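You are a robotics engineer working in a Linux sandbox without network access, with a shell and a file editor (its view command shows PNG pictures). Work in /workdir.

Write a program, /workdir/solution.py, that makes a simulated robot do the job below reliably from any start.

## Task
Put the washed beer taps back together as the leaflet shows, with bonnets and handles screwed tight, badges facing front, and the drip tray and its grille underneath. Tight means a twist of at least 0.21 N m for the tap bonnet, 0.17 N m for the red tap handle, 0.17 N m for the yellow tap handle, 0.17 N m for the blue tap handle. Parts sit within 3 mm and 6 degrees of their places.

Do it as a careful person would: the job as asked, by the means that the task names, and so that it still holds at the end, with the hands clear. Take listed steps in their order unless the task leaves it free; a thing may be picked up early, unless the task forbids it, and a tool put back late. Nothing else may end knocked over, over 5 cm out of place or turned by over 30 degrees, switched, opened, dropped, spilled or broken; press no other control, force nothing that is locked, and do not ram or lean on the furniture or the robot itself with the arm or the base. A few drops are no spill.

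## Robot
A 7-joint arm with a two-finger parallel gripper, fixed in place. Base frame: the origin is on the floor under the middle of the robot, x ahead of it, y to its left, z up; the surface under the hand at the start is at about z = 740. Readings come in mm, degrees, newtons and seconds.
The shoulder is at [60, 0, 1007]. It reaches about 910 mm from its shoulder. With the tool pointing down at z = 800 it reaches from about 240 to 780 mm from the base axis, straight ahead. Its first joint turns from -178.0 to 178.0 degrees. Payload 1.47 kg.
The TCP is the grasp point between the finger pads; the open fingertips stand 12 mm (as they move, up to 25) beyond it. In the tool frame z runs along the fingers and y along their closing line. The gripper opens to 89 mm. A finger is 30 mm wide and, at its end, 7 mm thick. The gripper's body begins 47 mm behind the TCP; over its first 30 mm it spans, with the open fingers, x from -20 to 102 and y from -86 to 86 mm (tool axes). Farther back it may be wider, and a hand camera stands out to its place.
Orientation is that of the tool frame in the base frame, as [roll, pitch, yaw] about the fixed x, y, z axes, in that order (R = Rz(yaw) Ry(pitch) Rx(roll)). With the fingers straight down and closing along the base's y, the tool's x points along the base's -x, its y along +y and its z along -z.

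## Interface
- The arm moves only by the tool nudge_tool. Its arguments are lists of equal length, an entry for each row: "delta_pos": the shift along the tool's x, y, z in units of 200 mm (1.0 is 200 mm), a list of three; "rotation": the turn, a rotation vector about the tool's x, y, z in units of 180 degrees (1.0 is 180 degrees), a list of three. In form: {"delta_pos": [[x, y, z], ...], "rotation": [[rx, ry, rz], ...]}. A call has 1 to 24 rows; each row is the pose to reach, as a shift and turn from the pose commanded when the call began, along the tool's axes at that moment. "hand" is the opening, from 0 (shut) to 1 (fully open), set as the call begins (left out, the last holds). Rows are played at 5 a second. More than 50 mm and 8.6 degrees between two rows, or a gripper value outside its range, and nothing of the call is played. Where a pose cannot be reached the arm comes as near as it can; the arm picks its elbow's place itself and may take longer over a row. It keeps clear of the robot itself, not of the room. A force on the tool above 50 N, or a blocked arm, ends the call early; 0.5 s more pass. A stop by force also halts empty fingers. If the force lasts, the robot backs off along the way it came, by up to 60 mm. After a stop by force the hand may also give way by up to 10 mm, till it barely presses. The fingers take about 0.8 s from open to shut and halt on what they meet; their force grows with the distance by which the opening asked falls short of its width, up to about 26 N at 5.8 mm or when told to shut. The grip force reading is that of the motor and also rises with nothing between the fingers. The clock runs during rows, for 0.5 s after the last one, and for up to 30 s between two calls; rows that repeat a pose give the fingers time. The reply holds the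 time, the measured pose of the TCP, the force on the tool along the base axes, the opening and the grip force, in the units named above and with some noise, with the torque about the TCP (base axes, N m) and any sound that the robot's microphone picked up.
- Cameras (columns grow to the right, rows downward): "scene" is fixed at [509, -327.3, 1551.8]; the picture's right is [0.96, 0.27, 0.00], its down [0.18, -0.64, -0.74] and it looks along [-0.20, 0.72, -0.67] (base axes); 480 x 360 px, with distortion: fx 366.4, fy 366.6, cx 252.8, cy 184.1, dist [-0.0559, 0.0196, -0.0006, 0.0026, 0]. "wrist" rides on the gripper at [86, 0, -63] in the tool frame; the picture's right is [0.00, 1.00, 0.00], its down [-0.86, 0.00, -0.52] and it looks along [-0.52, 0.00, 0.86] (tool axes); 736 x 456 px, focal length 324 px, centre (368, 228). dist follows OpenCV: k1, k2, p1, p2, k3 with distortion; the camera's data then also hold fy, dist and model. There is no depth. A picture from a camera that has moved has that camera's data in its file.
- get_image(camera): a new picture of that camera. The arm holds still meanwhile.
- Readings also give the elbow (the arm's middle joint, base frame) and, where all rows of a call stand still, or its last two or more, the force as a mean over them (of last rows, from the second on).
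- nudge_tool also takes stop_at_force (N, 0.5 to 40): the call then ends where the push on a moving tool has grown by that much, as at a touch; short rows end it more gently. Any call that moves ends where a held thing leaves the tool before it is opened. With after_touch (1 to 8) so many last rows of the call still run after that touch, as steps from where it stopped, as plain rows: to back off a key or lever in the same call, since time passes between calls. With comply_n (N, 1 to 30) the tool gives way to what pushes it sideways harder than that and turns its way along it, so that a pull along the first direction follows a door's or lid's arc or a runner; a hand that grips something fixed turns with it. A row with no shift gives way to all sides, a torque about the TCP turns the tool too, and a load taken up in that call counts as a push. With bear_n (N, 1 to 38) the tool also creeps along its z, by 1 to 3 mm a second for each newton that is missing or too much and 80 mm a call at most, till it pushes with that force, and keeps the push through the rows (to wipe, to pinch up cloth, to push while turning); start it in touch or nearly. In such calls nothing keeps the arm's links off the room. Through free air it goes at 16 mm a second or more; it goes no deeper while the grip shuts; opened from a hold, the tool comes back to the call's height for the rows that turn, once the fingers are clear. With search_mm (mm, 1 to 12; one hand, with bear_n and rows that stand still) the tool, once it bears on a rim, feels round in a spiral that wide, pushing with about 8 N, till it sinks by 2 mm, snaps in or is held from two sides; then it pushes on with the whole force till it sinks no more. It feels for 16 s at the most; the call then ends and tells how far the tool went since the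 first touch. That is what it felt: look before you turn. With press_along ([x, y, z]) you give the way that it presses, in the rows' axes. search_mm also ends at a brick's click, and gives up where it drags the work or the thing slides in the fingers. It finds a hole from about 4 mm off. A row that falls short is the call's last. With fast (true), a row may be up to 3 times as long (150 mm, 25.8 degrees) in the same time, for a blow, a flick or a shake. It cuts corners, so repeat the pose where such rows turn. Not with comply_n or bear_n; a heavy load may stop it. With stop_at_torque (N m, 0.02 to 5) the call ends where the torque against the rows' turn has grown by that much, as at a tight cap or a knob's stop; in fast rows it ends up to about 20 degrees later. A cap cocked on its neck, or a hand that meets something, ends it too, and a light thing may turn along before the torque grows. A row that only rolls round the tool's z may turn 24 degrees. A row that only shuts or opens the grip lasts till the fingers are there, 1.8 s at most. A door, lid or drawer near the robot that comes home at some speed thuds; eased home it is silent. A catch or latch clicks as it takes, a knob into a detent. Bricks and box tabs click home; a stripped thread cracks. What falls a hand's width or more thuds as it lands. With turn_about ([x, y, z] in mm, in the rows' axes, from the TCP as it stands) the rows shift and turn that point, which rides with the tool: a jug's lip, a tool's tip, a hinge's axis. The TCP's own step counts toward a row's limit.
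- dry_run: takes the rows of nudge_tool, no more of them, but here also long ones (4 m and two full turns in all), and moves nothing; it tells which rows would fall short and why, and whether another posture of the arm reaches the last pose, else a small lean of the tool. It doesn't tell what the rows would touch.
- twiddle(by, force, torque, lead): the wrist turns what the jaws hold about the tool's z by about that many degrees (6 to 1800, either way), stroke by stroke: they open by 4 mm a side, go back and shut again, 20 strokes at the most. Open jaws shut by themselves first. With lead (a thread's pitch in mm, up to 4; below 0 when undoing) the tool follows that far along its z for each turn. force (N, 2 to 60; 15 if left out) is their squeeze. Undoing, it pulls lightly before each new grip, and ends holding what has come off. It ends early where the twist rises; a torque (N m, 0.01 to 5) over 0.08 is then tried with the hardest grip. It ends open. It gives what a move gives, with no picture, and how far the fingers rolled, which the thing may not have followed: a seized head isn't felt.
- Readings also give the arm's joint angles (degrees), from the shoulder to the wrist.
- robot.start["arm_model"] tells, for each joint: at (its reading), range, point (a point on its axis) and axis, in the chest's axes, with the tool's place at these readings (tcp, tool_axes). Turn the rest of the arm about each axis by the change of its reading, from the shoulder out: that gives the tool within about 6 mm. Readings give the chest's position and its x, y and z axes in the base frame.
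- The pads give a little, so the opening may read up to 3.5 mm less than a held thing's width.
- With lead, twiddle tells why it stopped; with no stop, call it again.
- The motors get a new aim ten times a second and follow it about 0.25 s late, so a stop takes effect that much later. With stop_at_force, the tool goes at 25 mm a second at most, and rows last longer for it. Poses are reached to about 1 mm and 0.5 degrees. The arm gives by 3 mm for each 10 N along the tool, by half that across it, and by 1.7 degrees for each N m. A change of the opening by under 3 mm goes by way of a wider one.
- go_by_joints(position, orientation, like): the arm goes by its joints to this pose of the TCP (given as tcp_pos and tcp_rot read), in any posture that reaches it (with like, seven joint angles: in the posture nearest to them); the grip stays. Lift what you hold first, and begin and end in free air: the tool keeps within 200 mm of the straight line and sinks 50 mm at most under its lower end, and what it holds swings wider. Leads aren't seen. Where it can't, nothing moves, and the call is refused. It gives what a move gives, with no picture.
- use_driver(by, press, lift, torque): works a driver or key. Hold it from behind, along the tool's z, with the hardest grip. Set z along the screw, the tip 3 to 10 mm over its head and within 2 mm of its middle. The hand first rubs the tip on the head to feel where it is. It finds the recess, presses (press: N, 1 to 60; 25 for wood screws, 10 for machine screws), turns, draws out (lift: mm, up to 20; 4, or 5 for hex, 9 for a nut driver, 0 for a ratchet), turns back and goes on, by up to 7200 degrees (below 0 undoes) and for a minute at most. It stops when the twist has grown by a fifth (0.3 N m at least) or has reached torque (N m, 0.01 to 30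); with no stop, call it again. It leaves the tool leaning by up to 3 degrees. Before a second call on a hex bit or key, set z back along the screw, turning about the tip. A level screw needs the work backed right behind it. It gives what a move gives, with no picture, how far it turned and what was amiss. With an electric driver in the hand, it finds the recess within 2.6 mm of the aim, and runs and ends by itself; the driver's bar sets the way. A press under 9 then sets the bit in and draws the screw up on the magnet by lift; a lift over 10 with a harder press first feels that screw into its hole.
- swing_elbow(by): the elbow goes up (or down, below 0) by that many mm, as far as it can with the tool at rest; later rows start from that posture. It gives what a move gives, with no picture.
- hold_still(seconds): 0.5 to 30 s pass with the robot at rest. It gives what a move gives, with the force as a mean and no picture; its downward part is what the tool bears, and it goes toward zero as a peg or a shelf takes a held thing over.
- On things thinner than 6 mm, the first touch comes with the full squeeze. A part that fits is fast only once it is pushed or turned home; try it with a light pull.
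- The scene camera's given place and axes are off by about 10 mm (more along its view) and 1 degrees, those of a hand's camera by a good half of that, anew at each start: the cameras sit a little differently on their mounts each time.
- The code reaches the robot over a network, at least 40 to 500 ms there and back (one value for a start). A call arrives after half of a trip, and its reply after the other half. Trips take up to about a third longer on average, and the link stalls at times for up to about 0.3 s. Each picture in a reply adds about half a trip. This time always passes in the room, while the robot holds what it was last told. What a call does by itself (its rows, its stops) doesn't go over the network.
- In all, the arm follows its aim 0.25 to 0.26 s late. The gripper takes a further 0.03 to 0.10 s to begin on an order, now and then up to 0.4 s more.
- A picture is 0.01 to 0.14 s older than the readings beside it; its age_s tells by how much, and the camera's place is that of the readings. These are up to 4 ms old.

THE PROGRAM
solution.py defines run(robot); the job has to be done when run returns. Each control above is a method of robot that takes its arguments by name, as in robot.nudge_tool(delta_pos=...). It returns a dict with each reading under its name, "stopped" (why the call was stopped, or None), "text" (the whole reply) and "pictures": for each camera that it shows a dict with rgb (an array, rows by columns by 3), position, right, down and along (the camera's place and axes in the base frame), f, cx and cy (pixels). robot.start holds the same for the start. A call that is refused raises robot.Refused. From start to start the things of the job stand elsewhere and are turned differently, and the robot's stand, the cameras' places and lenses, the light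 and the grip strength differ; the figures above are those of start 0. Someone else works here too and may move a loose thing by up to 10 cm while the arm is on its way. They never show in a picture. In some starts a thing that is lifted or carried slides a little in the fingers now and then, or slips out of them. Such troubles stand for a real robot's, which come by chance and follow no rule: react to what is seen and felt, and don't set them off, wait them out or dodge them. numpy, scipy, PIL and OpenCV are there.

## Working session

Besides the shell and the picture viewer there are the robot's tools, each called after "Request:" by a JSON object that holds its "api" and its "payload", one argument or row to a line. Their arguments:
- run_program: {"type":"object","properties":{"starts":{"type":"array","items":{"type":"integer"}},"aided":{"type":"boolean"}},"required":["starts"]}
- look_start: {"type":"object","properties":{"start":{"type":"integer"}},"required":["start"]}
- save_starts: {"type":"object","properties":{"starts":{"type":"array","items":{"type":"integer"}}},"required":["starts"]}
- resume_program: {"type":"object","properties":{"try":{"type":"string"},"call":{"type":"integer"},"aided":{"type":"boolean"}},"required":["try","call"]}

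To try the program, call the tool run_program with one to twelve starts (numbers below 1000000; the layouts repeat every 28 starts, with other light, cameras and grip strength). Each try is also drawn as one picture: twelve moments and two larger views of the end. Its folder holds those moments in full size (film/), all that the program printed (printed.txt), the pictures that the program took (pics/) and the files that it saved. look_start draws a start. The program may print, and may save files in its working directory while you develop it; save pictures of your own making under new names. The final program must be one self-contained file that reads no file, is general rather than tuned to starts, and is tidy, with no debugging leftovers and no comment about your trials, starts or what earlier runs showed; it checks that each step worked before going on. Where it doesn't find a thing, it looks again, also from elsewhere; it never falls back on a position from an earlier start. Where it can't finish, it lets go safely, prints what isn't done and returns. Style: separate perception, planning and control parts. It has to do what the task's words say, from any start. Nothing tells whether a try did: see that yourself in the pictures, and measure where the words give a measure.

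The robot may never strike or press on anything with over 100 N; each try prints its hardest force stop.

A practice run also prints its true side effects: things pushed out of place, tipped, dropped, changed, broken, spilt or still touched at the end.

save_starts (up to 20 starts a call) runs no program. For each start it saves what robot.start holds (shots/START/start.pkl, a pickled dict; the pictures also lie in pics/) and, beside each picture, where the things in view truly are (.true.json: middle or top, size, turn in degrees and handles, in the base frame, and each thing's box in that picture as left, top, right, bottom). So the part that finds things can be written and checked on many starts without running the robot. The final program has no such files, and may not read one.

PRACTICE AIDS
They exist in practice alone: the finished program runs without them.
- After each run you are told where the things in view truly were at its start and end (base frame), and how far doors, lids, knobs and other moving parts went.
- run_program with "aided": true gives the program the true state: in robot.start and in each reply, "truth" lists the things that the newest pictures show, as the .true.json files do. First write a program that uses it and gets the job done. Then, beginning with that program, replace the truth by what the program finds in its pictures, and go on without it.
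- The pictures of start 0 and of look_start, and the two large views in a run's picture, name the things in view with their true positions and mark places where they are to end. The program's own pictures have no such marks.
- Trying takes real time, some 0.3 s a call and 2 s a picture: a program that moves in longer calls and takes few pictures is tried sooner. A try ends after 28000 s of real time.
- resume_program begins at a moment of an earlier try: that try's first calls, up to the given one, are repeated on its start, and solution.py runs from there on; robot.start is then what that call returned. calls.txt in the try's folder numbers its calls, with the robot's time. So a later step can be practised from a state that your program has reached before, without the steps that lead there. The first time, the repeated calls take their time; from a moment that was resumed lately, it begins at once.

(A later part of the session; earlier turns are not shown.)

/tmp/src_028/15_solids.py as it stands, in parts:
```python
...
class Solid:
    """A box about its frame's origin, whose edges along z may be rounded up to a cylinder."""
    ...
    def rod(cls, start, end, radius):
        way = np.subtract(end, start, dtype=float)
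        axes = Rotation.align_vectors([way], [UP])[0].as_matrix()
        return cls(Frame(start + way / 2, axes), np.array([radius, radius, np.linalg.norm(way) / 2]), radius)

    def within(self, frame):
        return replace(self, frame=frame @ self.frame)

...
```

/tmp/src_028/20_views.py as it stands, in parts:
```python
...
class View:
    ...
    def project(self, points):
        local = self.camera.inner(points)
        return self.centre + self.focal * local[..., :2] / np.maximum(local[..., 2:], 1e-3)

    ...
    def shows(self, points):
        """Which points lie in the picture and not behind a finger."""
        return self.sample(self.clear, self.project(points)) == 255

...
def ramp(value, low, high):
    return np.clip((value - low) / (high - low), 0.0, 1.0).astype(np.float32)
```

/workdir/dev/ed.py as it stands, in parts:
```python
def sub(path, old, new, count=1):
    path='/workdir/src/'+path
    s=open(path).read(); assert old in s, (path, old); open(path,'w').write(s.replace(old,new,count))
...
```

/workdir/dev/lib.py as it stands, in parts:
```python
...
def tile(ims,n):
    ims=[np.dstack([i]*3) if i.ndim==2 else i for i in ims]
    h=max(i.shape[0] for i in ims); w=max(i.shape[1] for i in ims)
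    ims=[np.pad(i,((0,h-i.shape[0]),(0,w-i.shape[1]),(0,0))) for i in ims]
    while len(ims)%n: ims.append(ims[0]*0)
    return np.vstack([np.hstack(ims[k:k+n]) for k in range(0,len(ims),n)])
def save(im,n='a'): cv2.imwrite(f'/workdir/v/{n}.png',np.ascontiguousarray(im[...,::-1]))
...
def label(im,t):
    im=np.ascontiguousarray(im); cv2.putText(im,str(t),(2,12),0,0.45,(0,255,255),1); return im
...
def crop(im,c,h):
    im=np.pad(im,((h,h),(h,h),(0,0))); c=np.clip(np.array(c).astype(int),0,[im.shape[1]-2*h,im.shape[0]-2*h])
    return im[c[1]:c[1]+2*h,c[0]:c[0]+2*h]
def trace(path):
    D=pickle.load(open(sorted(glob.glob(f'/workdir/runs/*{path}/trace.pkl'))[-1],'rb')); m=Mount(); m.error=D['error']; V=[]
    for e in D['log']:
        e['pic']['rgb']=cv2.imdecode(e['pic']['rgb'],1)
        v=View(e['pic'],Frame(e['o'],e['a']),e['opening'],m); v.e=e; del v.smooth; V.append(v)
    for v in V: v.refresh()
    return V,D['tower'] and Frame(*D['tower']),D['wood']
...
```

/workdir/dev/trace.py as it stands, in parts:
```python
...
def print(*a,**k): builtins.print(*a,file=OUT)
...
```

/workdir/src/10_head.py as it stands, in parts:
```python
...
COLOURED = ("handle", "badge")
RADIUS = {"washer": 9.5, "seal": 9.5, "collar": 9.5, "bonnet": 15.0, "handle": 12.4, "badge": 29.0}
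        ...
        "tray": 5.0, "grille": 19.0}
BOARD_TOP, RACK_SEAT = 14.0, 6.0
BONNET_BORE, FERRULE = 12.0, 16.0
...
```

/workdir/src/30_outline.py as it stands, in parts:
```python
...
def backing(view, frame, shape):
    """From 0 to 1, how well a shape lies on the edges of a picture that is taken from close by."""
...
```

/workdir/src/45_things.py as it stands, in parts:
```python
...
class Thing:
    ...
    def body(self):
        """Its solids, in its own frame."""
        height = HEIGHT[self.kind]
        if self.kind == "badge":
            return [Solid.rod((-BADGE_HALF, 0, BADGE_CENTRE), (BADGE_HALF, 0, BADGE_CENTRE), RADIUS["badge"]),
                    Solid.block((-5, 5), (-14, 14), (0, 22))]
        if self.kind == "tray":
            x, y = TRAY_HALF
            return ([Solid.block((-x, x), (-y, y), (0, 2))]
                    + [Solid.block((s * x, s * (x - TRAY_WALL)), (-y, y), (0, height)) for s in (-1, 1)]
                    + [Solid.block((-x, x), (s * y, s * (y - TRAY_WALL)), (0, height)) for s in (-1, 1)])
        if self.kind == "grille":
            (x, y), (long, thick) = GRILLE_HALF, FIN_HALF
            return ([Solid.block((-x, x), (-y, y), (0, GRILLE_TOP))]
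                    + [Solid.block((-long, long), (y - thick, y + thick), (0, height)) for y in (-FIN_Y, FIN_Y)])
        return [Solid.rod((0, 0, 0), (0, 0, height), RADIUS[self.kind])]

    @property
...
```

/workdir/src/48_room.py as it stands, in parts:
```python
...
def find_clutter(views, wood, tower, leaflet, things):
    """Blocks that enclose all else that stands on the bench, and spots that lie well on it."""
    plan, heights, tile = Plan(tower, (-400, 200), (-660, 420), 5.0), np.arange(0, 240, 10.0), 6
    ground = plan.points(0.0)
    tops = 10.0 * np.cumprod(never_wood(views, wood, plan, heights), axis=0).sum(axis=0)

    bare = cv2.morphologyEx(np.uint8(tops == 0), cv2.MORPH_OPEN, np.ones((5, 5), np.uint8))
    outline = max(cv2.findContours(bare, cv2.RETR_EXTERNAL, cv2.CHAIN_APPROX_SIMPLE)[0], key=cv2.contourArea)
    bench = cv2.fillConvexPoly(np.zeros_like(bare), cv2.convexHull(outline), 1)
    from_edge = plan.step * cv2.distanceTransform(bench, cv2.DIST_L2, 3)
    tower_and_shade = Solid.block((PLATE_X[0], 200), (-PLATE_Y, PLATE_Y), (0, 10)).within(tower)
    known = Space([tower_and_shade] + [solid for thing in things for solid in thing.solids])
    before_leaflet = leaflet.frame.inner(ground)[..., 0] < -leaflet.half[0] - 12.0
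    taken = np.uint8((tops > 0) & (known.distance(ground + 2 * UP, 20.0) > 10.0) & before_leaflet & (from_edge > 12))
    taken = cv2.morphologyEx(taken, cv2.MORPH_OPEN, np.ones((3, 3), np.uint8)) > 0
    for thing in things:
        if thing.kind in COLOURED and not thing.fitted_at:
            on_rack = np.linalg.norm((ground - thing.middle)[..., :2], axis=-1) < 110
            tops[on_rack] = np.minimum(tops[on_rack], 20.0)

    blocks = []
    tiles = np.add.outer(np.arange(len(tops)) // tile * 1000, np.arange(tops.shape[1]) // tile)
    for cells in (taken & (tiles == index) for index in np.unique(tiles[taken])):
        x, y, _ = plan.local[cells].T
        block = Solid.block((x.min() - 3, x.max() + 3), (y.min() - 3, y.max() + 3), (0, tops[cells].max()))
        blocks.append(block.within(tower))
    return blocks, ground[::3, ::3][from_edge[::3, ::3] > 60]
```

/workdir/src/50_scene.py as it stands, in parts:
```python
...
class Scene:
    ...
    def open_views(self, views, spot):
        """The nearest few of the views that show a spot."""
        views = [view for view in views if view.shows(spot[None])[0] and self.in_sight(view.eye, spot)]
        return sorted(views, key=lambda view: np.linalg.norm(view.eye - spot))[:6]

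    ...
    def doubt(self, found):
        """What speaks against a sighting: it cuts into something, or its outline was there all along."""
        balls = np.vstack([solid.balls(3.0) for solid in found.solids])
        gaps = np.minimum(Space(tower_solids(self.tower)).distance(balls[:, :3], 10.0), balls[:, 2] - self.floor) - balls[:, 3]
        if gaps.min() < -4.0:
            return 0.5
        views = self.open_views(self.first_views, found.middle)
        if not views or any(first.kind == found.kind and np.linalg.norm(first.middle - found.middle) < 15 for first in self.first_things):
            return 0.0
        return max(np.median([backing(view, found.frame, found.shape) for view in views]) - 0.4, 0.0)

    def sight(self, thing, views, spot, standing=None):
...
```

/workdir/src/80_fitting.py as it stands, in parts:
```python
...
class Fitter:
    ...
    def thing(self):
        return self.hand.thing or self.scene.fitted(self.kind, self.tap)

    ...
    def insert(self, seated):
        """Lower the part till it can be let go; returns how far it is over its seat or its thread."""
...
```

```bash
cd /workdir; cat src/60_reach.py src/65_grips.py
```

```text
# ======================================================================================
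# Planning: what the arm can reach without touching anything
# ======================================================================================

SHOULDER = np.array([60.0, 0.0, 1007.0])
UPPER_ARM, FOREARM, FOREARM_BEND = 297.7, 351.2, 12.75
WRIST_LENGTH, WRIST_OFFSET = 246.8, 76.0
LONGEST_STRETCH, WIDEST_TWIST = 642.0, 155.0
BODY_MIDDLE, BODY_RADIUS, BODY_TOP = (-100.0, 0.0), 228.0, 1150.0
FULL_OPENING = 89.0
AMPLE, OUT_OF_REACH = 40.0, -99.0


@dataclass
class Posture:
    """The arm with its elbow up, for one tool pose; swivel, bend and twist are its last joints."""
    neck: np.ndarray
    wrist: np.ndarray
    forearm: np.ndarray
    stretch: float
    swivel: float
    bend: float
    twist: float

    @classmethod
    def of(cls, pose):
        axes, sign = pose.axes, -1 if pose.bent_up else 1
        along = axes[:, 2]
        neck = pose.point - WRIST_LENGTH * along
        outward = heading(bearing(neck - SHOULDER))
        for _ in range(6):
            wrist = neck - WRIST_OFFSET * outward
            span = wrist - SHOULDER
            stretch, side = np.sqrt(span @ span), bearing(span)
            cosine = (FOREARM ** 2 + stretch ** 2 - UPPER_ARM ** 2) / (2 * FOREARM * stretch)
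            slope = np.arcsin(span[2] / stretch) - np.arccos(min(cosine, 1.0)) - np.radians(FOREARM_BEND)
            forearm = np.cos(slope) * heading(side) + np.sin(slope) * UP
            outward = unit(outward + 2 * sign * unit(forearm - (forearm @ along) * along))
        below = np.sin(slope) * heading(side) - np.cos(slope) * UP
        swivel = bearing([sign * along @ below, sign * along @ heading(side + 90)])
        twist = bearing([outward @ axes[:, 0], -outward @ axes[:, 1]])
        level_twist = azimuth(pose.point) - pose.yaw - 180.0
        return cls(neck, wrist, forearm, stretch, swivel, sign * np.degrees(np.arccos(forearm @ along)),
                   level_twist + wrap(twist - level_twist))

    @property
    def possible(self):
        clear_of_body = np.linalg.norm(self.wrist[:2] - BODY_MIDDLE) > BODY_RADIUS or self.wrist[2] > BODY_TOP
        return (clear_of_body and 200 < self.stretch < LONGEST_STRETCH and abs(self.twist) < WIDEST_TWIST
                and abs(self.swivel) < 125 and (self.bend > 18 or self.bend < -6))

    @property
    def joints(self):
        return [azimuth(self.wrist), -10.0, 0.0, 100.0, self.swivel, self.bend, self.twist]

    @property
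    def balls(self):
        centres = [(self.neck + self.wrist) / 2] + [self.wrist - back * self.forearm for back in range(0, 250, 60)]
        return np.column_stack([centres, np.full(len(centres), 62.0)])


def azimuth(point):
    return bearing(point - SHOULDER)


def unwound(pose):
    """The same pose, with the whole turns of its yaw that suit the last joint's range."""
    middle = azimuth(pose.point) - 180.0
    return replace(pose, yaw=middle + wrap(pose.yaw - middle))


@lru_cache(maxsize=None)
def hand_balls(opening):
    """The fingers and the rest of the hand in the tool's frame, each with a margin."""
    tip, gap = fingertip_depth(opening), opening / 2
    fingers, rest = [], []
    for side in (-1, 1):
        fingers += [Solid.block((-15.5, 15.5), (side * gap, side * (gap + 7)), (tip - 16, tip)).balls(7),
                    Solid.block((-16, 16), (side * gap, side * (gap + 14)), (tip - 48, tip - 15)).balls(7)]
        rest.append(Solid.block((-15, 15), (side * (gap - 8), side * (gap + 42)), (-70, tip - 52)).balls(15))
    rest += [Solid.block((-20, 20), (-50, 50), (-90, -47)).balls(20), Solid.block((-37, 37), (-50, 50), (-160, -80)).balls(37),
             Solid.block((-56, -26), (-17, 17), (-116, -80)).balls(15), Solid.block((70, 102), (-13, 13), (-94, -62)).balls(13),
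             Solid.block((30, 80), (-13, 13), (-115, -80)).balls(13), Solid.rod((0, 0, -140), (0, 0, -300), 43).balls(43)]
    return np.vstack(fingers) + [0, 0, 0, 1.0], np.vstack(rest) + [0, 0, 0, 5.0]


class Room:
    """Tells how clear the hand, what it holds and the forearm are of the bench and of some solids."""

    def __init__(self, solids, floor, opening, load=()):
        self.space, self.floor = Space(solids), floor
        fingers, rest = hand_balls(round(opening))
        self.low = np.vstack([fingers] + [solid.balls(13) for solid in load])
        self.hand = np.vstack([self.low, rest])

    def clearance(self, *poses, strict=True):
        """The least clearance at these poses. The fingers and their load may touch the bench."""
        balls = []
        for pose in poses:
            posture = Posture.of(pose)
            if strict and not posture.possible:
                return OUT_OF_REACH
            balls.append(np.vstack([np.column_stack([pose.frame.outer(self.hand[:, :3]), self.hand[:, 3]]), posture.balls]))
        balls = np.array(balls)
        least = min(AMPLE, (balls[:, len(self.low):, 2] - balls[:, len(self.low):, 3]).min() - self.floor)
        for group in np.split(balls, [len(self.low), len(self.hand)], axis=1):
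            distances = self.space.distance(group[..., :3], AMPLE + group[..., 3].max())
            least = min(least, (distances - group[..., 3]).min())
        return float(least)

    def allows(self, start, end, least):
        """Whether the straight way between two poses keeps this clearance."""
        turn = abs(end.yaw - start.yaw) + 2 * np.hypot(end.pitch - start.pitch, end.roll - start.roll)
        count = int(np.linalg.norm(end.point - start.point) / 14 + turn / 8) + 1
        poses = [start.towards(end, (i + 1) / (count + 1)) for i in range(count)]
        stride = count // 4 + 1
        strict = Posture.of(start).possible
        return all(self.clearance(*poses[first::stride], strict=strict) >= least for first in range(stride))

    def headroom(self, pose):
        return self.clearance(*(pose.raised(rise) for rise in (70, 140, 210, 280)), strict=False)

    def roomy(self, pose):
        return self.clearance(pose, strict=False) > 30.0 and self.headroom(pose) > 14.0

    def perches(self, pose):
        """Poses above and behind a pose, from which it may be approached."""
        inward = -heading(azimuth(pose.point))
        heights = [pose.point[2]] + [z for z in self.floor + np.array([170, 270, 380, 460]) if z > pose.point[2] + 20]
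        near = [pose.at_height(z).shifted(pull * inward) for z in heights for pull in (0, 70, 160)][1:]
        if abs(pose.pitch) > 15:
            away = -heading(bearing(pose.axes[:, 2]))
            near += [pose.shifted(back * away + pull * inward + rise * UP)
                     for back in (35, 90, 170) for pull in (0, 0.35 * back, 0.8 * back) for rise in (0, 0.4 * back, back)]
        return near

    def way_out(self, pose, stride):
        """Steps of so many mm from a cramped pose to a roomy one, or None."""
        inward, across = -heading(azimuth(pose.point)), heading(azimuth(pose.point) + 90)
        least = min(2.0, self.clearance(pose, strict=False) - 1.0)

        def at(cell):
            back, side, rise, turn, lean = stride * np.array(cell)
            return replace(pose.shifted(back * inward + side * across + rise * UP),
                           yaw=pose.yaw + turn / 2, pitch=pose.pitch + lean / 3)

        origin, steps = (0,) * 5, np.vstack([np.eye(5, dtype=int), -np.eye(5, dtype=int)])
        paths, queue = {origin: [origin]}, [(0.0, origin)]
        while queue and len(paths) < 12000:
            _, cell = heappop(queue)
            for onward in (tuple(cell + step) for step in steps if tuple(cell + step) not in paths):
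                gap = self.clearance(at(onward))
                paths[onward] = paths[cell] + [onward]
                if gap > 30.0 and self.roomy(at(onward)):
                    return [at(passed) for passed in paths[onward]]
                if gap >= least:
                    heappush(queue, (stride * (len(paths[onward]) - 2 * onward[0]) / 30 - gap, onward))
        return None

    def route(self, start, goal):
        """Waypoints of a way to the goal, or None."""
        way = self.open_route(start, goal)
        if way is None:
            ways_out = [[end] if self.roomy(end) else self.way_out(end, 12.0) or self.way_out(end, 7.0) or [end]
                        for end in (start, goal)]
            way = self.open_route(ways_out[0][-1], ways_out[1][-1])
            way = way and ways_out[0][1:] + way + ways_out[1][-2::-1]
        return way

    def open_route(self, start, goal):
        """Waypoints of a short way over a few perches, as clear as can be had, or None."""
        hub = SHOULDER * [1, 1, 0] + (self.floor + 430) * UP
        hubs = [replace(start.towards(goal, share), point=hub + 380 * heading(azimuth(start.towards(goal, share).point)))
                for share in (0.0, 0.5, 1.0)]
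        nodes = [start, goal] + self.perches(start) + self.perches(goal) + hubs
        gaps = np.array([self.clearance(node, strict=index > 1) for index, node in enumerate(nodes)])
        places = np.array([[*node.point, 1.5 * node.yaw, 2 * node.pitch] for node in nodes])
        for least in (30.0, 14.0, 5.0, 1.0):
            usable = (gaps >= least) | (np.arange(len(nodes)) < 2)
            costs = np.where(np.outer(usable, usable), np.linalg.norm(places[:, None] - places, axis=-1) + 40, 0)
            for end in (0, 1):
                costs[end] = costs[:, end] = costs[end] ** (1.0 if gaps[end] >= least else 1.3)
            checked = set()
            while True:
                length, before = dijkstra(costs, indices=0, return_predecessors=True)
                if np.isinf(length[1]):
                    break
                path = [1]
                while path[0]:
                    path.insert(0, before[path[0]])
                for a, b in [leg for leg in zip(path, path[1:]) if leg not in checked]:
                    needed = min(least, gaps[a] - 1.5, gaps[b] - 1.5)
                    if not self.allows(nodes[a], nodes[b], needed):
                        costs[a, b] = costs[b, a] = 0
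                        break
                    checked.add((a, b))
                else:
                    return [nodes[index] for index in path[1:]]
        return None


# ======================================================================================
# Planning: how to hold the things
# ======================================================================================

WIDTH = {"washer": 19.0, "seal": 19.0, "collar": 19.0, "bonnet": 30.0, "handle": 25.0, "badge": 58.0,
         "tray": TRAY_WALL, "grille": 2 * FIN_HALF[1]}
PLAY = {"washer": 12.0, "seal": 12.0, "collar": 12.0, "bonnet": 12.0, "handle": 14.0, "badge": 10.0,
        "tray": 20.0, "grille": 18.0}
HOVER = {"washer": 24.0, "seal": 24.0, "collar": 24.0, "bonnet": 34.0, "handle": 36.0, "badge": 55.0,
         "tray": 38.0, "grille": 32.0}
PITCHES = {"ring": (0, -10, -20, -30, -40, -44, -48, -51, -54, -58, -62), "bonnet": (0, -8, -16, -24, -34, -45, -55, -62),
           "handle": (0, -8, -16, -24, -32, -40, -50), "badge": (-30, -20, -40, -10, -50, -60), "tray": (0,),
           "grille": (-55, -50, -60)}
TURNING_PITCHES = (-62, -55, -45, -30, 0, 12, 20, 28, 36)
PAD_HALF, TIP_LIFT, TRAY_STAGE = 15.0, 1.5, 28.0


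@dataclass
class Grip:
    """Where the tool shuts on a thing, how wide and from how high it comes, and what speaks against it."""
    pose: Pose
    opening: float
    hover: float
    cost: float = 0.0


def pinch(point, yaw, pitch, width, along=0.0):
    """The pose with a point between the fingertips' edges, so far along them from their middles."""
    axes = Pose(point, yaw, pitch).axes
    return unwound(Pose(point - fingertip_depth(width) * axes[:, 2] - along * axes[:, 0], yaw, pitch))


def lowest_fingertip(pose, width):
    corners = [(x, y, fingertip_depth(width)) for x in (-PAD_HALF, PAD_HALF) for y in (-width / 2 - 7, width / 2 + 7)]
    return pose.frame.outer(corners)[:, 2].min()


def faces_robot(frame):
    """Whether a frame's -x side is the one that is nearer to the robot."""
    return abs(wrap(frame.yaw - azimuth(frame.origin))) < 90


def ring_grips(thing, pitch, cramped):
    width, opening, hover = WIDTH[thing.kind], WIDTH[thing.kind] + PLAY[thing.kind], HOVER[thing.kind]
    slope = np.radians(max(abs(pitch), 0.1))
    from_corner = np.clip(1.6 / np.tan(slope) - 0.9, 0.0, PAD_HALF)
    ways = [(TIP_LIFT, from_corner - PAD_HALF, opening, 0.0)]
    if cramped:
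        ways = [(TIP_LIFT, from_corner - PAD_HALF, width + 7, 1.5),
                (PLATE_TOP + TIP_LIFT, from_corner - PAD_HALF, opening - 3, 14.0 - HEIGHT[thing.kind])]
        ways += [(TIP_LIFT, along, opening - 3, 1.0) for along in (-10.0, 10.0) if pitch == 0]
    return [Grip(pinch(thing.frame.outer((lift + from_corner * np.sin(slope)) * UP), yaw, pitch, width, along),
                 wide, hover - 10 * cramped, cost)
            for lift, along, wide, cost in ways for yaw in range(0, 360, 5 if cramped else 10)]


def knob_grips(thing, pitch, cramped):
    """For a handle that stands, or a bonnet on either of its ends."""
    kind, width = thing.kind, WIDTH[thing.kind]
    height = {"bonnet": max(12.0, 5.0 + PAD_HALF * np.sin(np.radians(abs(pitch)))), "handle": 62.0}[kind]
    point = thing.middle + (height - HEIGHT[kind] / 2) * UP
    return [Grip(pinch(point, yaw, pitch, width), width + PLAY[kind] - 5 * cramped, HOVER[kind] - 10 * cramped, 1.5 * cramped)
            for yaw in range(0, 360, 10)]


def badge_grips(thing, pitch, cramped):
    """Across the disc, from the side of its face; if cramped, also along a slanted diameter."""
    level = pinch(np.zeros(3), 180, pitch, WIDTH["badge"])
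    level = level.shifted(7.0 * level.axes[:, 2]).frame
    return [Grip(unwound(Pose.of(thing.frame @ Frame(BADGE_CENTRE * UP, turn_by([slant, 0, 0])) @ level, 0.0)),
                 WIDTH["badge"] + PLAY["badge"], HOVER["badge"] - 25 * cramped, 0.05 * abs(slant) + 0.02 * abs(pitch + 30))
            for slant in (range(-40, 41, 10) if cramped else [0])]


def pan_grips(thing, pitch, cramped):
    """The tray by its front wall, the grille by one of its fins."""
    kind, frame, width = thing.kind, thing.frame, WIDTH[thing.kind]
    opening = width + PLAY[kind] - 10 * cramped
    if not faces_robot(frame):
        frame = frame @ Frame.flat(0, 0, 0, 180)
    if kind == "tray":
        wall = frame.outer((TRAY_WALL / 2 - TRAY_HALF[0], 0, 8.0))
        return [Grip(pinch(wall, frame.yaw + turn, pitch, width), opening, HOVER[kind]) for turn in (-90, 90)]
    corners = [frame.outer((-6, y, GRILLE_TOP + TIP_LIFT)) for y in (-FIN_Y, FIN_Y)]
    return [Grip(replace(pinch(corner, frame.yaw - 180, pitch, width, -PAD_HALF), bent_up=True), opening, HOVER[kind])
            for corner in corners]


def lying_grips(thing, pitch, cramped):
    """Across a thing that lies on its side, leaning along it, with the pads' low corners beside it."""
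    kind, width = thing.kind, WIDTH[thing.kind]
    spot = thing.frame.outer({"handle": 64.0, "badge": BADGE_CENTRE}.get(kind, HEIGHT[kind] / 2) * UP)
    rise = {"handle": 11.5, "badge": BADGE_HALF}.get(kind, width / 2) - TIP_LIFT
    slope, side = np.radians(max(abs(pitch), 0.1)), np.copysign(1.0, pitch)
    ahead, behind = min(rise / np.tan(slope), 2 * PAD_HALF * np.cos(slope)), rise * np.tan(slope)
    lifts = [0.0] + [lift for lift in (3.5, 7.0) if cramped and lift < rise - 0.5]
    slants, tilt = [0], np.eye(3)
    if kind == "badge":
        slants = range(-45, 46, 15)
        tilt = Rotation.align_vectors([np.sign(thing.frame.axes[2, 0]) * thing.frame.axes[:, 0]], [UP])[0].as_matrix()
    found = []
    for slant, end, lift in product(slants, (0, 180), lifts):
        yaw = bearing(thing.axis @ tilt) + slant + end
        level = pinch((lift - rise) * UP - side * (ahead - behind) / 2 * heading(yaw), yaw, pitch, width, side * PAD_HALF)
        found.append(Grip(unwound(Pose.of(Frame(spot, tilt) @ level.frame, 0.0)), width + 14 - 7 * cramped,
                          2 * rise + 18 - 8 * cramped, 0.4 * lift + 0.04 * abs(slant) + 1.5 * cramped))
    return found


def grips(thing, pitch, cramped=False):
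    """Ways to hold a thing with this pitch; if cramped, ways that need less room."""
    if thing.lying:
        return lying_grips(thing, pitch, cramped)
    kinds = {"bonnet": knob_grips, "handle": knob_grips, "badge": badge_grips, "tray": pan_grips, "grille": pan_grips}
    return kinds.get(thing.kind, ring_grips)(thing, pitch, cramped)


# ======================================================================================
# Planning: how to bring the things to their seats
# ======================================================================================

YAW_STEP, LONGEST_STROKE, SHORTEST_STROKE = 10, 180, 50
ENOUGH, STEEPEST = 7.0, 66.0


@dataclass
class Placing:
    """A tool pose with the part on its seat, and how far it can be screwed from there."""
    pose: Pose
    score: float
    stroke: float = 0.0


def for_a_while(items, seconds):
    """The items, for as long as the work on them has taken no more than so many seconds."""
    end = time.process_time() + seconds
    return takewhile(lambda _: time.process_time() < end, items)


def hold_of(thing, pose):
    """A thing's frame in the tool's frame.

    The pads square a round thing. Of a ring's two like ends, the one at the hand is its top.
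    """
    held = replace(thing, frame=pose.frame.inverse() @ thing.frame)
    if thing.kind in RINGS + SCREWED:
        held = held.pointing(held.axis * [1, 0, 1])
    return (held.reversed if thing.kind in RINGS and held.axis[2] > 0 else held).frame


def seating(seat, held, bent_up=False):
    """The tool pose that puts a held thing on a seat."""
    return unwound(Pose.of(seat @ held.inverse(), 0.0, bent_up))


def entry_height(kind):
    """How far over its seat a part is brought before it is lowered."""
    return {"badge": 32.0, "tray": 26.0, "grille": 22.0}.get(kind, STUD_TOP + 17.0 - SEAT[kind])


def plan_placing(scene, thing, tap, pose):
    """The best way to seat a thing that the tool holds from this pose, or None."""
    kind, held, seat = thing.kind, hold_of(thing, pose), scene.seat(thing.kind, tap)
    room = Room(scene.solids(thing, None if kind == "badge" else tap), scene.floor, WIDTH[kind] + PLAY[kind] / 2)
    if (seat @ held.inverse()).axes[2, 2] > -np.cos(np.radians(STEEPEST)):
        return None

    def clearance(seated):
        return min(ENOUGH, room.clearance(*(seated.raised(share * entry_height(kind)) for share in (0, 0.5, 1))))

    if kind in ("badge", "tray", "grille"):
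        flip = 180.0 * (kind != "badge" and not faces_robot(thing.frame))
        seat = seat @ Frame.flat(-TRAY_STAGE * (kind == "tray"), 0, 0, flip)
        options = [Placing(seated, clearance(seated)) for seated in (seating(seat, held, bent) for bent in (pose.bent_up, True))]
        return next((option for option in options if option.score > -1.5), None)

    middle = seating(seat, held)
    middle = middle.turned_about(seat.origin, azimuth(seat.origin) - 180 - middle.yaw)
    poses = [middle.turned_about(seat.origin, turn) for turn in range(170, -171, -YAW_STEP)]
    gaps = np.array([clearance(seated) for seated in poses])
    options = []
    for first, seated in enumerate(poses):
        if gaps[first] > 0.5:
            options.append(Placing(seated, gaps[first] - 0.004 * abs(seated.yaw - pose.yaw) - 6.0 * (kind in SCREWED)))
        for stroke in range(SHORTEST_STROKE, LONGEST_STROKE + 1, YAW_STEP) if kind in SCREWED else ():
            swept = gaps[first:first + stroke // YAW_STEP + 1]
            if len(swept) > stroke // YAW_STEP and swept.min() > 1.0:
                off_middle = abs(seated.yaw - stroke / 2 - middle.yaw)
                options.append(Placing(seated, swept.min() / 2 + 0.025 * stroke - 0.002 * off_middle, stroke))
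    return max(options, key=lambda option: option.score, default=None)


def lean_cost(thing, pitch):
    if thing.lying or thing.kind in ("badge", "grille"):
        return 0.0
    return (0.12 if thing.kind in SCREWED else 0.06) * abs(pitch)


def free_grips(scene, thing, pitch, cramped):
    """The grips with this pitch that nothing is in the way of, the best first."""
    solids, found = scene.solids(thing) + thing.solids[1:] * (thing.kind == "badge"), []
    room = lru_cache(lambda opening: Room(solids, scene.floor, opening))
    for grip in grips(thing, pitch, cramped):
        gap = room(grip.opening).clearance(*(grip.pose.raised(share * grip.hover) for share in (0, 0.5, 1.1)))
        if gap > 0.3 and lowest_fingertip(grip.pose, WIDTH[thing.kind]) > scene.floor + 0.3:
            posture = Posture.of(grip.pose)
            strain = 0.004 * abs(posture.twist + 60) + 0.1 * max(posture.stretch - 620, 0)
            squeeze = max(ENOUGH - gap, 0) + 0.05 * np.clip(20 - room(grip.opening).headroom(grip.pose), 0, 30)
            misses = sum(abs(wrap(missed.yaw - grip.pose.yaw, 180)) < 2 * near and abs(missed.pitch - grip.pose.pitch) < near
                         for missed in thing.missed_grips for near in (1, 12))
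            found.append(replace(grip, cost=grip.cost + squeeze + strain + lean_cost(thing, pitch) + 4.0 * misses))
    return sorted(found, key=lambda grip: grip.cost)


def plan_transfer(scene, thing, tap):
    """The best grip for taking a loose thing straight to its seat, or None."""
    kind, best = thing.kind, None
    for cramped in (False, True):
        for pitch in TURNING_PITCHES if thing.lying else PITCHES["ring" if kind in RINGS else kind]:
            if best and best.cost < lean_cost(thing, pitch) + 1.0 + 4.0 * cramped:
                break
            alike = not thing.lying and kind in RINGS + SCREWED
            for grip in free_grips(scene, thing, pitch, cramped)[:1 if alike else None]:
                placing = plan_placing(scene, thing, tap, grip.pose)
                if placing:
                    grip.cost += max(ENOUGH - placing.score, 0) / 2 + 3.0 * (placing.pose.bent_up != grip.pose.bent_up)
                    best = grip if best is None or grip.cost < best.cost else best
    return best


def plan_regrip(scene, thing, tap):
    """The best way to take hold of a part that is on its stud, and to turn it if it is screwed; or None."""
    options = []
    for pitch in PITCHES["ring"][:2] if thing.kind in RINGS else PITCHES[thing.kind][:5]:
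        placing = plan_placing(scene, thing, tap, grips(thing, pitch)[0].pose)
        if placing and (placing.stroke or thing.kind in RINGS):
            options.append(replace(placing, score=placing.score - 1.5 * lean_cost(thing, pitch)))
    return max(options, key=lambda option: option.score, default=None)


def plan_pusher(scene, tray):
    """The pose from which the shut fingertips push the tray home; it leans away from the spouts."""
    tower, room = scene.tower, Room(scene.solids(tray), scene.floor, 0.0)
    start = tower.outer((TRAY_X - TRAY_HALF[0] - TRAY_STAGE - 20, 0, 12 + fingertip_depth(0)))
    poses = [unwound(Pose(start, tower.yaw - 90, pitch, 15.0)) for pitch in (0, -12, 12, -20, 20, -28, 28)]
    return max(poses, key=lambda pose: min(1.0, room.clearance(pose, pose.raised(35), pose.shifted(33 * tower.axes[:, 0]))))


def plan_badges(scene):
    """The order of the badges in which they are least in each other's way."""
    @lru_cache
    def cost(colour, before):
        supposed = scene
        for other in before:
            for badge in supposed.loose("badge", other):
                supposed, _ = supposed.supposing(badge, scene.seat("badge", other), other)
        grip = next((plan_transfer(supposed, badge, colour) for badge in supposed.loose("badge", colour)), None)
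        return grip.cost if grip else 100.0

    return min(permutations(TAP_Y), key=lambda order: sum(cost(colour, frozenset(order[:i])) ** 2 for i, colour in enumerate(order)))


def stopovers(scene, thing, pose):
    """Tool poses at which a thing that is held from this pose rests on the bench or in its rack."""
    held = hold_of(thing, pose)
    tilt = np.degrees(np.arctan2(held.axes[0, 2], -held.axes[2, 2]))
    if thing.kind == "badge":
        yield from (seating(slot @ Frame.flat(0, 0, 0, flip), held) for slot in scene.free_slots(thing) for flip in (0, 180))
    balls = np.vstack([solid.balls(2.0) for solid in thing.body])
    for spot, quarter, yaw in product(scene.free_spots(thing), (0, 1, -1, 2, -2), range(0, 360, 30)):
        tool = Pose(np.zeros(3), azimuth(spot) - 180 + wrap(yaw), tilt + 90 * quarter)
        rest = replace(thing, frame=tool.frame @ held)
        stable = {"badge": rest.lying, "handle": rest.axis[2] > -0.5, "bonnet": True}.get(thing.kind, rest.lying or rest.axis[2] > 0)
        if stable and -64 < tool.pitch < 45:
            lowest = np.min(rest.frame.outer(balls[:, :3])[:, 2] - balls[:, 3])
            yield unwound(tool.shifted(spot - rest.middle * [1, 1, 0] - lowest * UP))


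def plan_stopover(scene, thing, tap, pose):
    """Where to set a held thing down, scored by how easily it then gets to its seat; or None."""
    held, options = hold_of(thing, pose), []
    load = [solid.within(held) for solid in thing.body if thing.kind in PANS]
    room = Room(scene.solids(thing), scene.floor, WIDTH[thing.kind] + 8, load)
    for rest in for_a_while(stopovers(scene, thing, pose), 8.0):
        gap = room.clearance(*(rest.raised(rise) for rise in (0.5, 20, 40)))
        if gap > 0.5:
            grip = plan_transfer(*scene.supposing(thing, rest.frame @ held), tap)
            options.append(Placing(rest, min(gap - ENOUGH, 0) - (grip.cost if grip else 50.0)))
            if options[-1].score > -9.0 or sum(option.score > -50 for option in options) > 3 or len(options) > 40:
                break
    return max(options, key=lambda option: option.score, default=None)


def plan_detour(scene, thing, tap):
    """A grip for moving or turning a thing that can't be taken straight to its seat, or None."""
    options = []
    for cramped, pitch in for_a_while(product((False, True), TURNING_PITCHES), 45.0):
        for grip in free_grips(scene, thing, pitch, cramped)[:2 if thing.lying else 1]:
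            stopover = plan_stopover(scene, thing, tap, grip.pose)
            options += [replace(grip, cost=grip.cost - stopover.score)] if stopover else []
        if any(grip.cost < 18.0 for grip in options):
            break
    return min(options, key=lambda grip: grip.cost, default=None)
```

```bash
cd /workdir; grep -E "^handle|again|holds" runs/034_start159/log.txt | grep -A2 "^handle" | cut -c1-140 | head -12;  grep -E "^handle|again|holds" runs/034_start170/log.txt | grep -A2 "^handle" | cut -c1-140 | head -12; cat > dev/p51.py <<'E'
import sys; sys.path.insert(0,'dev')
from lib import *
ims=[]
for name,P in (('034_start159',[124,517,760.]),('034_start170',[246,621,760.])):
  V,T,w=trace(name); P=np.array(P); n=0
  ks=[k for k,v in enumerate(V[:64]) if v.shows(P[None])[0] and np.linalg.norm(v.eye-P)<420]
  last=None
  for k,v in enumerate(V):
    for t in v.e['truth'] or []:
        if 'handle rest' in t['name'] and (last is None or (t['centre'],t['yaw'])!=last): last=(t['centre'],t['yaw']); print(name,k,v.e['tag'],v.e['t'],t)
  for k in [ks[i] for i in np.linspace(0,len(ks)-1,8).astype(int)]:
        v=V[k]; c=v.project(P[None])[0]; d=np.linalg.norm(v.eye-P)
        h=int(324*130/d)
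        ims.append(label(cv2.resize(crop(v.rgb,c,h),(300,300),interpolation=cv2.INTER_CUBIC),f"{k} {v.e['tag']}"))
save(tile(ims,4))
E
python3 dev/p51.py
```

```text
handle blue cpu 59
   [29] 361s holds [-246.6  162.9   56. ] axis [0. 0. 1.] yaw -75 pitch 0 q [ 62   6  27 126  -4  49 -59] F [0.7, -0.1, -1.0] Tz 0.03 w 24.6
   [33] 443s holds [-211.2 -270.     5. ] axis [0. 0. 1.] yaw -135 pitch -0 q [ 22   4   6 146  -1  30 -61] F [-0.3, -0.5, -0.2] Tz -0.02 w 
--
handle yellow cpu 75
   [58] 841s holds [-97.  160.6  56. ] axis [0. 0. 1.] yaw -85 pitch 0 q [ 56  28  27  97 -14  59 -52] F [-0.6, 0.3, 0.2] Tz -0.03 w 24.9 27
handle red cpu 77
   [62] 920s holds [-191.   151.3   56. ] axis [0. 0. 1.] yaw -85 pitch 0 q [ 52  14  33 118  -9  52 -50] F [-1.0, -0.6, -1.3] Tz 0.02 w 25.
handle red cpu 167
      again [ 0.5 -0.4  0. ] 0.64
   [145] 1560s holds [-209.6    1.3   12. ] axis [0. 0. 1.] yaw -92 pitch 0 q [ 68  -4   3 150   1  34 -62] F [-0.4, 0.4, -2.0] Tz 0.0 w 2.9
--
handle blue cpu 58
   [31] 391s holds [-136.5  196.1   56. ] axis [0. 0. 1.] yaw -85 pitch 0 q [ 60  27  19  97 -10  58 -57] F [0.2, -0.3, -0.7] Tz -0.04 w 24.
   [35] 472s holds [-227.8 -123.9    5. ] axis [0. 0. 1.] yaw -125 pitch 0 q [ 37   7   6 142  -1  32 -56] F [0.1, -0.2, -0.7] Tz 0.02 w 18.
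--
handle yellow cpu 90
   [55] 883s holds [ 13.3 204.8  56. ] axis [0. 0. 1.] yaw -115 pitch -8 q [ 68  52   3  55   4  67 -42] F [0.5, 0.0, -0.8] Tz 0.02 w 24.7 2
handle red cpu 92
   [59] 980s holds [-74.6 191.7  56. ] axis [0. 0. 1.] yaw -95 pitch 0 q [ 75  37  -2  80   2  64 -58] F [0.5, 0.5, -0.2] Tz 0.01 w 24.5 27.
   [63] 1063s holds [-236.8   27.5   12. ] axis [0. 0. 1.] yaw -93 pitch 0 q [ 66  -1   0 147   0  34 -65] F [0.3, 0.0, -1.3] Tz -0.02 w 2.8
```

View /workdir/v/a.png

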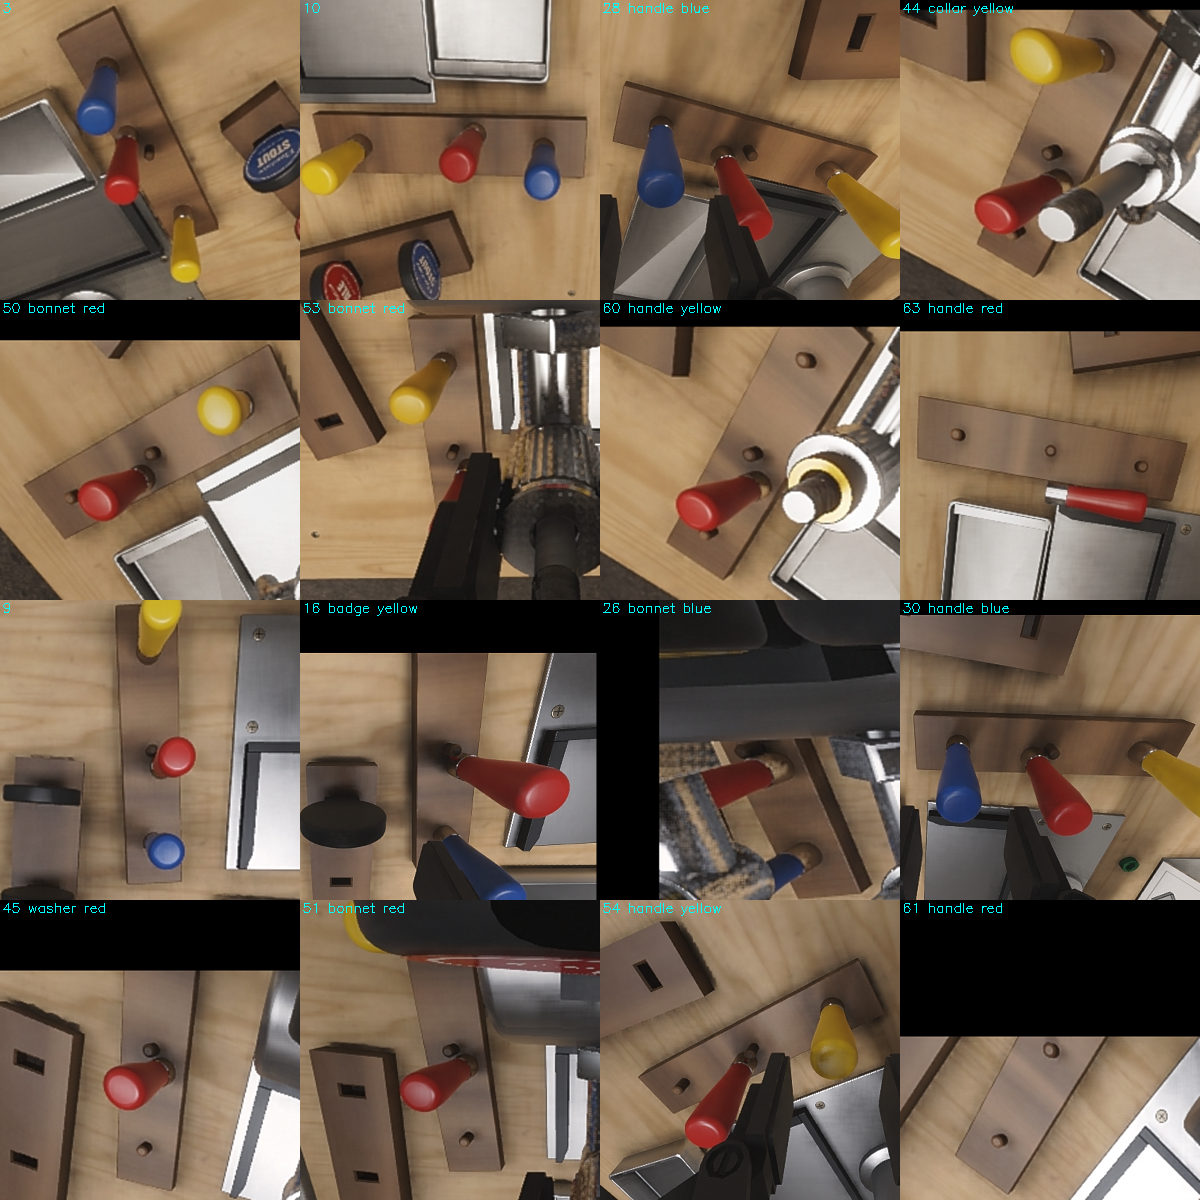

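```bash
cd /workdir; cat > dev/e6.py <<'E'
exec(open('dev/ed.py').read())
sub('45_things','''        return [Solid.rod((0, 0, 0), (0, 0, height), RADIUS[self.kind])]
''','''        if self.kind == "handle":
            return [Solid.rod((0, 0, 0), (0, 0, height / 2), 9.5), Solid.rod((0, 0, height / 2), (0, 0, height), RADIUS["handle"])]
        return [Solid.rod((0, 0, 0), (0, 0, height), RADIUS[self.kind])]
''')
sub('50_scene','''        if gaps.min() < -4.0:
            return 0.5
        views = self.open_views(self.first_views, found.middle)
        if not views or any(first.kind == found.kind and np.linalg.norm(first.middle - found.middle) < 15 for first in self.first_things):
            return 0.0
        return max(np.median([backing(view, found.frame, found.shape) for view in views]) - 0.4, 0.0)
''','''        clash, views = 0.5 * ramp(-gaps.min(), 3.0, 7.0), self.open_views(self.first_views, found.middle)
        if not views or any(first.kind == found.kind and np.linalg.norm(first.middle - found.middle) < 15 for first in self.first_things):
            return clash
        return max(np.median([backing(view, found.frame, found.shape) for view in views]) - 0.4, clash)
''')
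sub('48_room','''    for thing in things:
        if thing.kind in COLOURED and not thing.fitted_at:
            on_rack = np.linalg.norm((ground - thing.middle)[..., :2], axis=-1) < 110
            tops[on_rack] = np.minimum(tops[on_rack], 20.0)

    blocks = []
''','''    racked = [thing for thing in things if thing.kind in COLOURED and not thing.fitted_at]
    if racked:
        distances = np.array([np.linalg.norm((ground - thing.middle)[..., :2], axis=-1) for thing in racked])
        rack_tops = np.array([RACK_TOP[thing.kind] for thing in racked])[distances.argmin(axis=0)]
        tops = np.where(distances.min(axis=0) < 110, np.minimum(tops, rack_tops), tops)

    blocks = [Solid.rod((0, 0, 0), (0, 0, PEG_HEIGHT), 4.0).within(thing.frame) for thing in racked if thing.kind == "handle"]
''')
sub('10_head','BOARD_TOP, RACK_SEAT = 14.0, 6.0','RACK_TOP, RACK_SEAT, PEG_HEIGHT = {"handle": 14.0, "badge": 20.0}, 6.0, 14.0')
E
cat dev/ed.py; python3 dev/e6.py; grep -n BOARD_TOP src/*.py; sed -n 130,260p src/45_things.py
```

```text
def sub(path, old, new, count=1):
    path='/workdir/src/'+path
    s=open(path).read(); assert old in s, (path, old); open(path,'w').write(s.replace(old,new,count))
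def between(path, start, end, new):
    path='/workdir/src/'+path
    s=open(path).read(); i=s.index(start); j=s.index(end,i) if end else len(s); open(path,'w').write(s[:i]+new+s[j:])
src/10_head.py:41:BOARD_TOP, RACK_SEAT = 14.0, 6.0
src/45_things.py:199:def find_handles(views, wood, plan, floor=BOARD_TOP):
    if with_stem:
        for (x, y), (low, high) in BADGE_STEM:
            box = box_outline(eye, (-x, -y, low), (x, y, high), spacing=1.0, foot=not low)
            outline = np.vstack([outline, box[box[:, 2] < high - 0.1]])
    return outline


def tray_shape(eye):
    x, y = TRAY_HALF
    return np.vstack([rectangle(x - inset, y - inset, HEIGHT["tray"], corner=8.0) for inset in (0.0, TRAY_WALL)])


def grille_shape(eye):
    x, y = GRILLE_HALF
    return box_outline(eye, (-x, -y, 0.0), (x, y, GRILLE_TOP), spacing=3.0, foot=True)


def paints(tones):
    """How much each pixel shows of each of the taps' colours."""
    redness, blueness = tones[..., 1], tones[..., 2]
    return {"red": ramp(redness, 0.3, 0.5) * ramp(blueness, -0.25, -0.1),
            "yellow": ramp(-blueness, 0.45, 0.7) * ramp(-redness, -0.35, -0.25),
            "blue": ramp(blueness, 0.35, 0.5) * ramp(blueness - redness, 0.55, 0.75)}


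def tones_at(views, wood, points):
    """The typical tones of some points in the views that show most of them; wood's if none does."""
    shown = [(view, view.shows(points)) for view in views]
    tones = [np.median(against_wood(view.sample(view.rgb, view.project(points[seen])), wood), axis=0)
             for view, seen in shown if seen.mean() > 0.5]
    return np.median(tones, axis=0) if tones else np.zeros(3)


def name_ring(tones):
    """White is a washer, green a seal and brass a collar."""
    _, redness, blueness = tones
    return "seal" if redness < -0.3 else "washer" if blueness > 0.1 else "collar"


def round_tops(views, plan, height, radius):
    """Level circles at this height: their middles, each with the views that show it best."""
    circle = arc((0, 0, 0), radius, spacing=0.5)
    votes = np.array([edge_votes(edge_field(view, plan, height), plan, circle) for view in views])
    count = min(3, len(views))
    tops = []
    for point, _ in peaks(plan, best_views(votes, count), 0.58 if count > 1 else 0.5, 1.5 * radius, height):
        column, row = plan.cell(point)
        tops.append((point, [views[i] for i in np.argsort(votes[:, row, column])[-count:]]))
    return tops


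def refined(thing, views, free, reaches=(4, 3, 2), pivot=None):
    """The thing, moved onto its outline in the pictures, and that outline's support."""
    frame, support = fit_shape(views, thing.frame, thing.shape, free, reaches, pivot)
    return replace(thing, frame=frame), support


def find_sleeves(views, wood, plan, floor=0.0):
    """The rings and bonnets that stand on a level."""
    def standing(top):
        return Frame(top + (plan.frame.origin[2] + floor - top[2]) * UP, plan.frame.axes)

    found = [refined(Thing("bonnet", standing(top)), best, "xy")
             for top, best in round_tops(views, plan, floor + HEIGHT["bonnet"], RADIUS["bonnet"] - 0.3)]
    found += [refined(Thing(name_ring(tones_at(best, wood, arc(top, 7.5)[:, :3])), standing(top)), best, "xy")
              for top, best in round_tops(views, plan, floor + HEIGHT["washer"], RADIUS["washer"] - 0.3)]
    return found


def find_handles(views, wood, plan, floor=BOARD_TOP):
    found = []
    for top, best in round_tops(views, plan, floor + HEIGHT["handle"] - 4, RADIUS["handle"] - 0.5):
        paint = paints(tones_at(best, wood, arc(top, 6.0)[:, :3]))
        colour = max(paint, key=paint.get)
        if paint[colour] > 0.5:
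            foot = Frame(top - (HEIGHT["handle"] - 4) * UP, plan.frame.axes)
            found.append(refined(Thing("handle", foot, colour), best, "xy"))
    return found


def find_badges(views, wood, plan):
    """The badges in their rack, by the colours of their faces in the views from their front."""
    painted = [paints(against_wood(view.rgb, wood)) for view in views]
    found = []
    for colour in TAP_Y:
        votes, counts = 0.0, 0.0
        for view, paint in zip(views, painted):
            face = cv2.morphologyEx(paint[colour], cv2.MORPH_CLOSE, np.ones((9, 9), np.uint8))
            layers, seen = zip(*(plan.draw(view, face, RACK_SEAT + BADGE_CENTRE + rise) for rise in (-18, 0, 18)))
            ahead = plan.local[..., 0] - plan.frame.inner(view.eye)[0]
            weight = np.all(seen, axis=0) * ramp(ahead, 20.0, 90.0)
            votes = votes + weight * cv2.blur(np.mean(layers, axis=0), (3, int(36 / plan.step) | 1))
            counts = counts + weight
        fits = [refined(Thing("badge", Frame(point, plan.frame.axes) @ Frame.flat(0, 0, 0, yaw)
                              @ Frame.flat(BADGE_HALF, 0, 0), colour), views, "xyc", (8, 5, 3, 2))
                for point, _ in peaks(plan, votes / (counts + 0.4), 0.25, 30.0, RACK_SEAT)[:4] for yaw in (-10, 10)]
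        found += [max(fits, key=lambda fit: fit[1])] if fits else []
    found = [badge for badge, support in found if support > GOOD_SUPPORT]
    return [refined(badge, views, "xy", (3, 2)) for badge in in_line(found)]


def in_line(badges):
    """The badges, squared to the line through them: their rack's slots all face the same way."""
    if len(badges) < 2:
        return badges
    places = np.array([badge.frame.origin for badge in badges])
    across = bearing(np.linalg.svd(places - places.mean(axis=0))[2][0]) + 90
    turns = [wrap(across - badge.frame.yaw, 180) for badge in badges]
    if np.median(np.abs(turns)) > 10:
        return badges
    return [replace(badge, frame=badge.frame @ Frame.flat(0, 0, 0, turn)) for badge, turn in zip(badges, turns)]


def find_pan(kind, views, wood, plan):
    """The bright tray or the dark grille: the best rectangle of its size, and its outline's support."""
    half, top = (TRAY_HALF, HEIGHT["tray"] - 1) if kind == "tray" else (GRILLE_HALF, GRILLE_TOP - 1)
    tones, seen = zip(*(plan.draw(view, against_wood(view.rgb, wood)[..., 0], top) for view in views))
    count = np.maximum(np.sum(seen, axis=0), 1)
    field = np.sum([edge_field(view, plan, top) for view in views], axis=0) / count
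    dark = cv2.blur(np.sum(np.multiply(tones, seen), axis=0) / count, (25, 25)) < -0.45
    outline = rectangle(*half, 0.0, corner=6.0, spacing=1.0)
    maps = [(yaw, edge_votes(field, plan, outline, yaw) * (dark == (kind == "grille"))) for yaw in np.arange(-90, 90, 2.0)]
    fits = []
    for yaw, votes in sorted(maps, key=lambda entry: -entry[1].max())[:3]:
        point = plan.point(*cv2.minMaxLoc(votes)[3])
        fits.append(refined(Thing(kind, Frame(point, plan.frame.axes @ turn_z(yaw))), views, "xyc"))
    return max(fits, key=lambda fit: fit[1])

Traceback (most recent call last):
  File "/workdir/dev/e6.py", line 2, in <module>
    sub('45_things','''        return [Solid.rod((0, 0, 0), (0, 0, height), RADIUS[self.kind])]
    ~~~^^^^^^^^^^^^^^^^^^^^^^^^^^^^^^^^^^^^^^^^^^^^^^^^^^^^^^^^^^^^^^^^^^^^^^^^^^^^^^^^^^^^^^^^
  File "<string>", line 3, in sub
FileNotFoundError: [Errno 2] No such file or directory: '/workdir/src/45_things'
```

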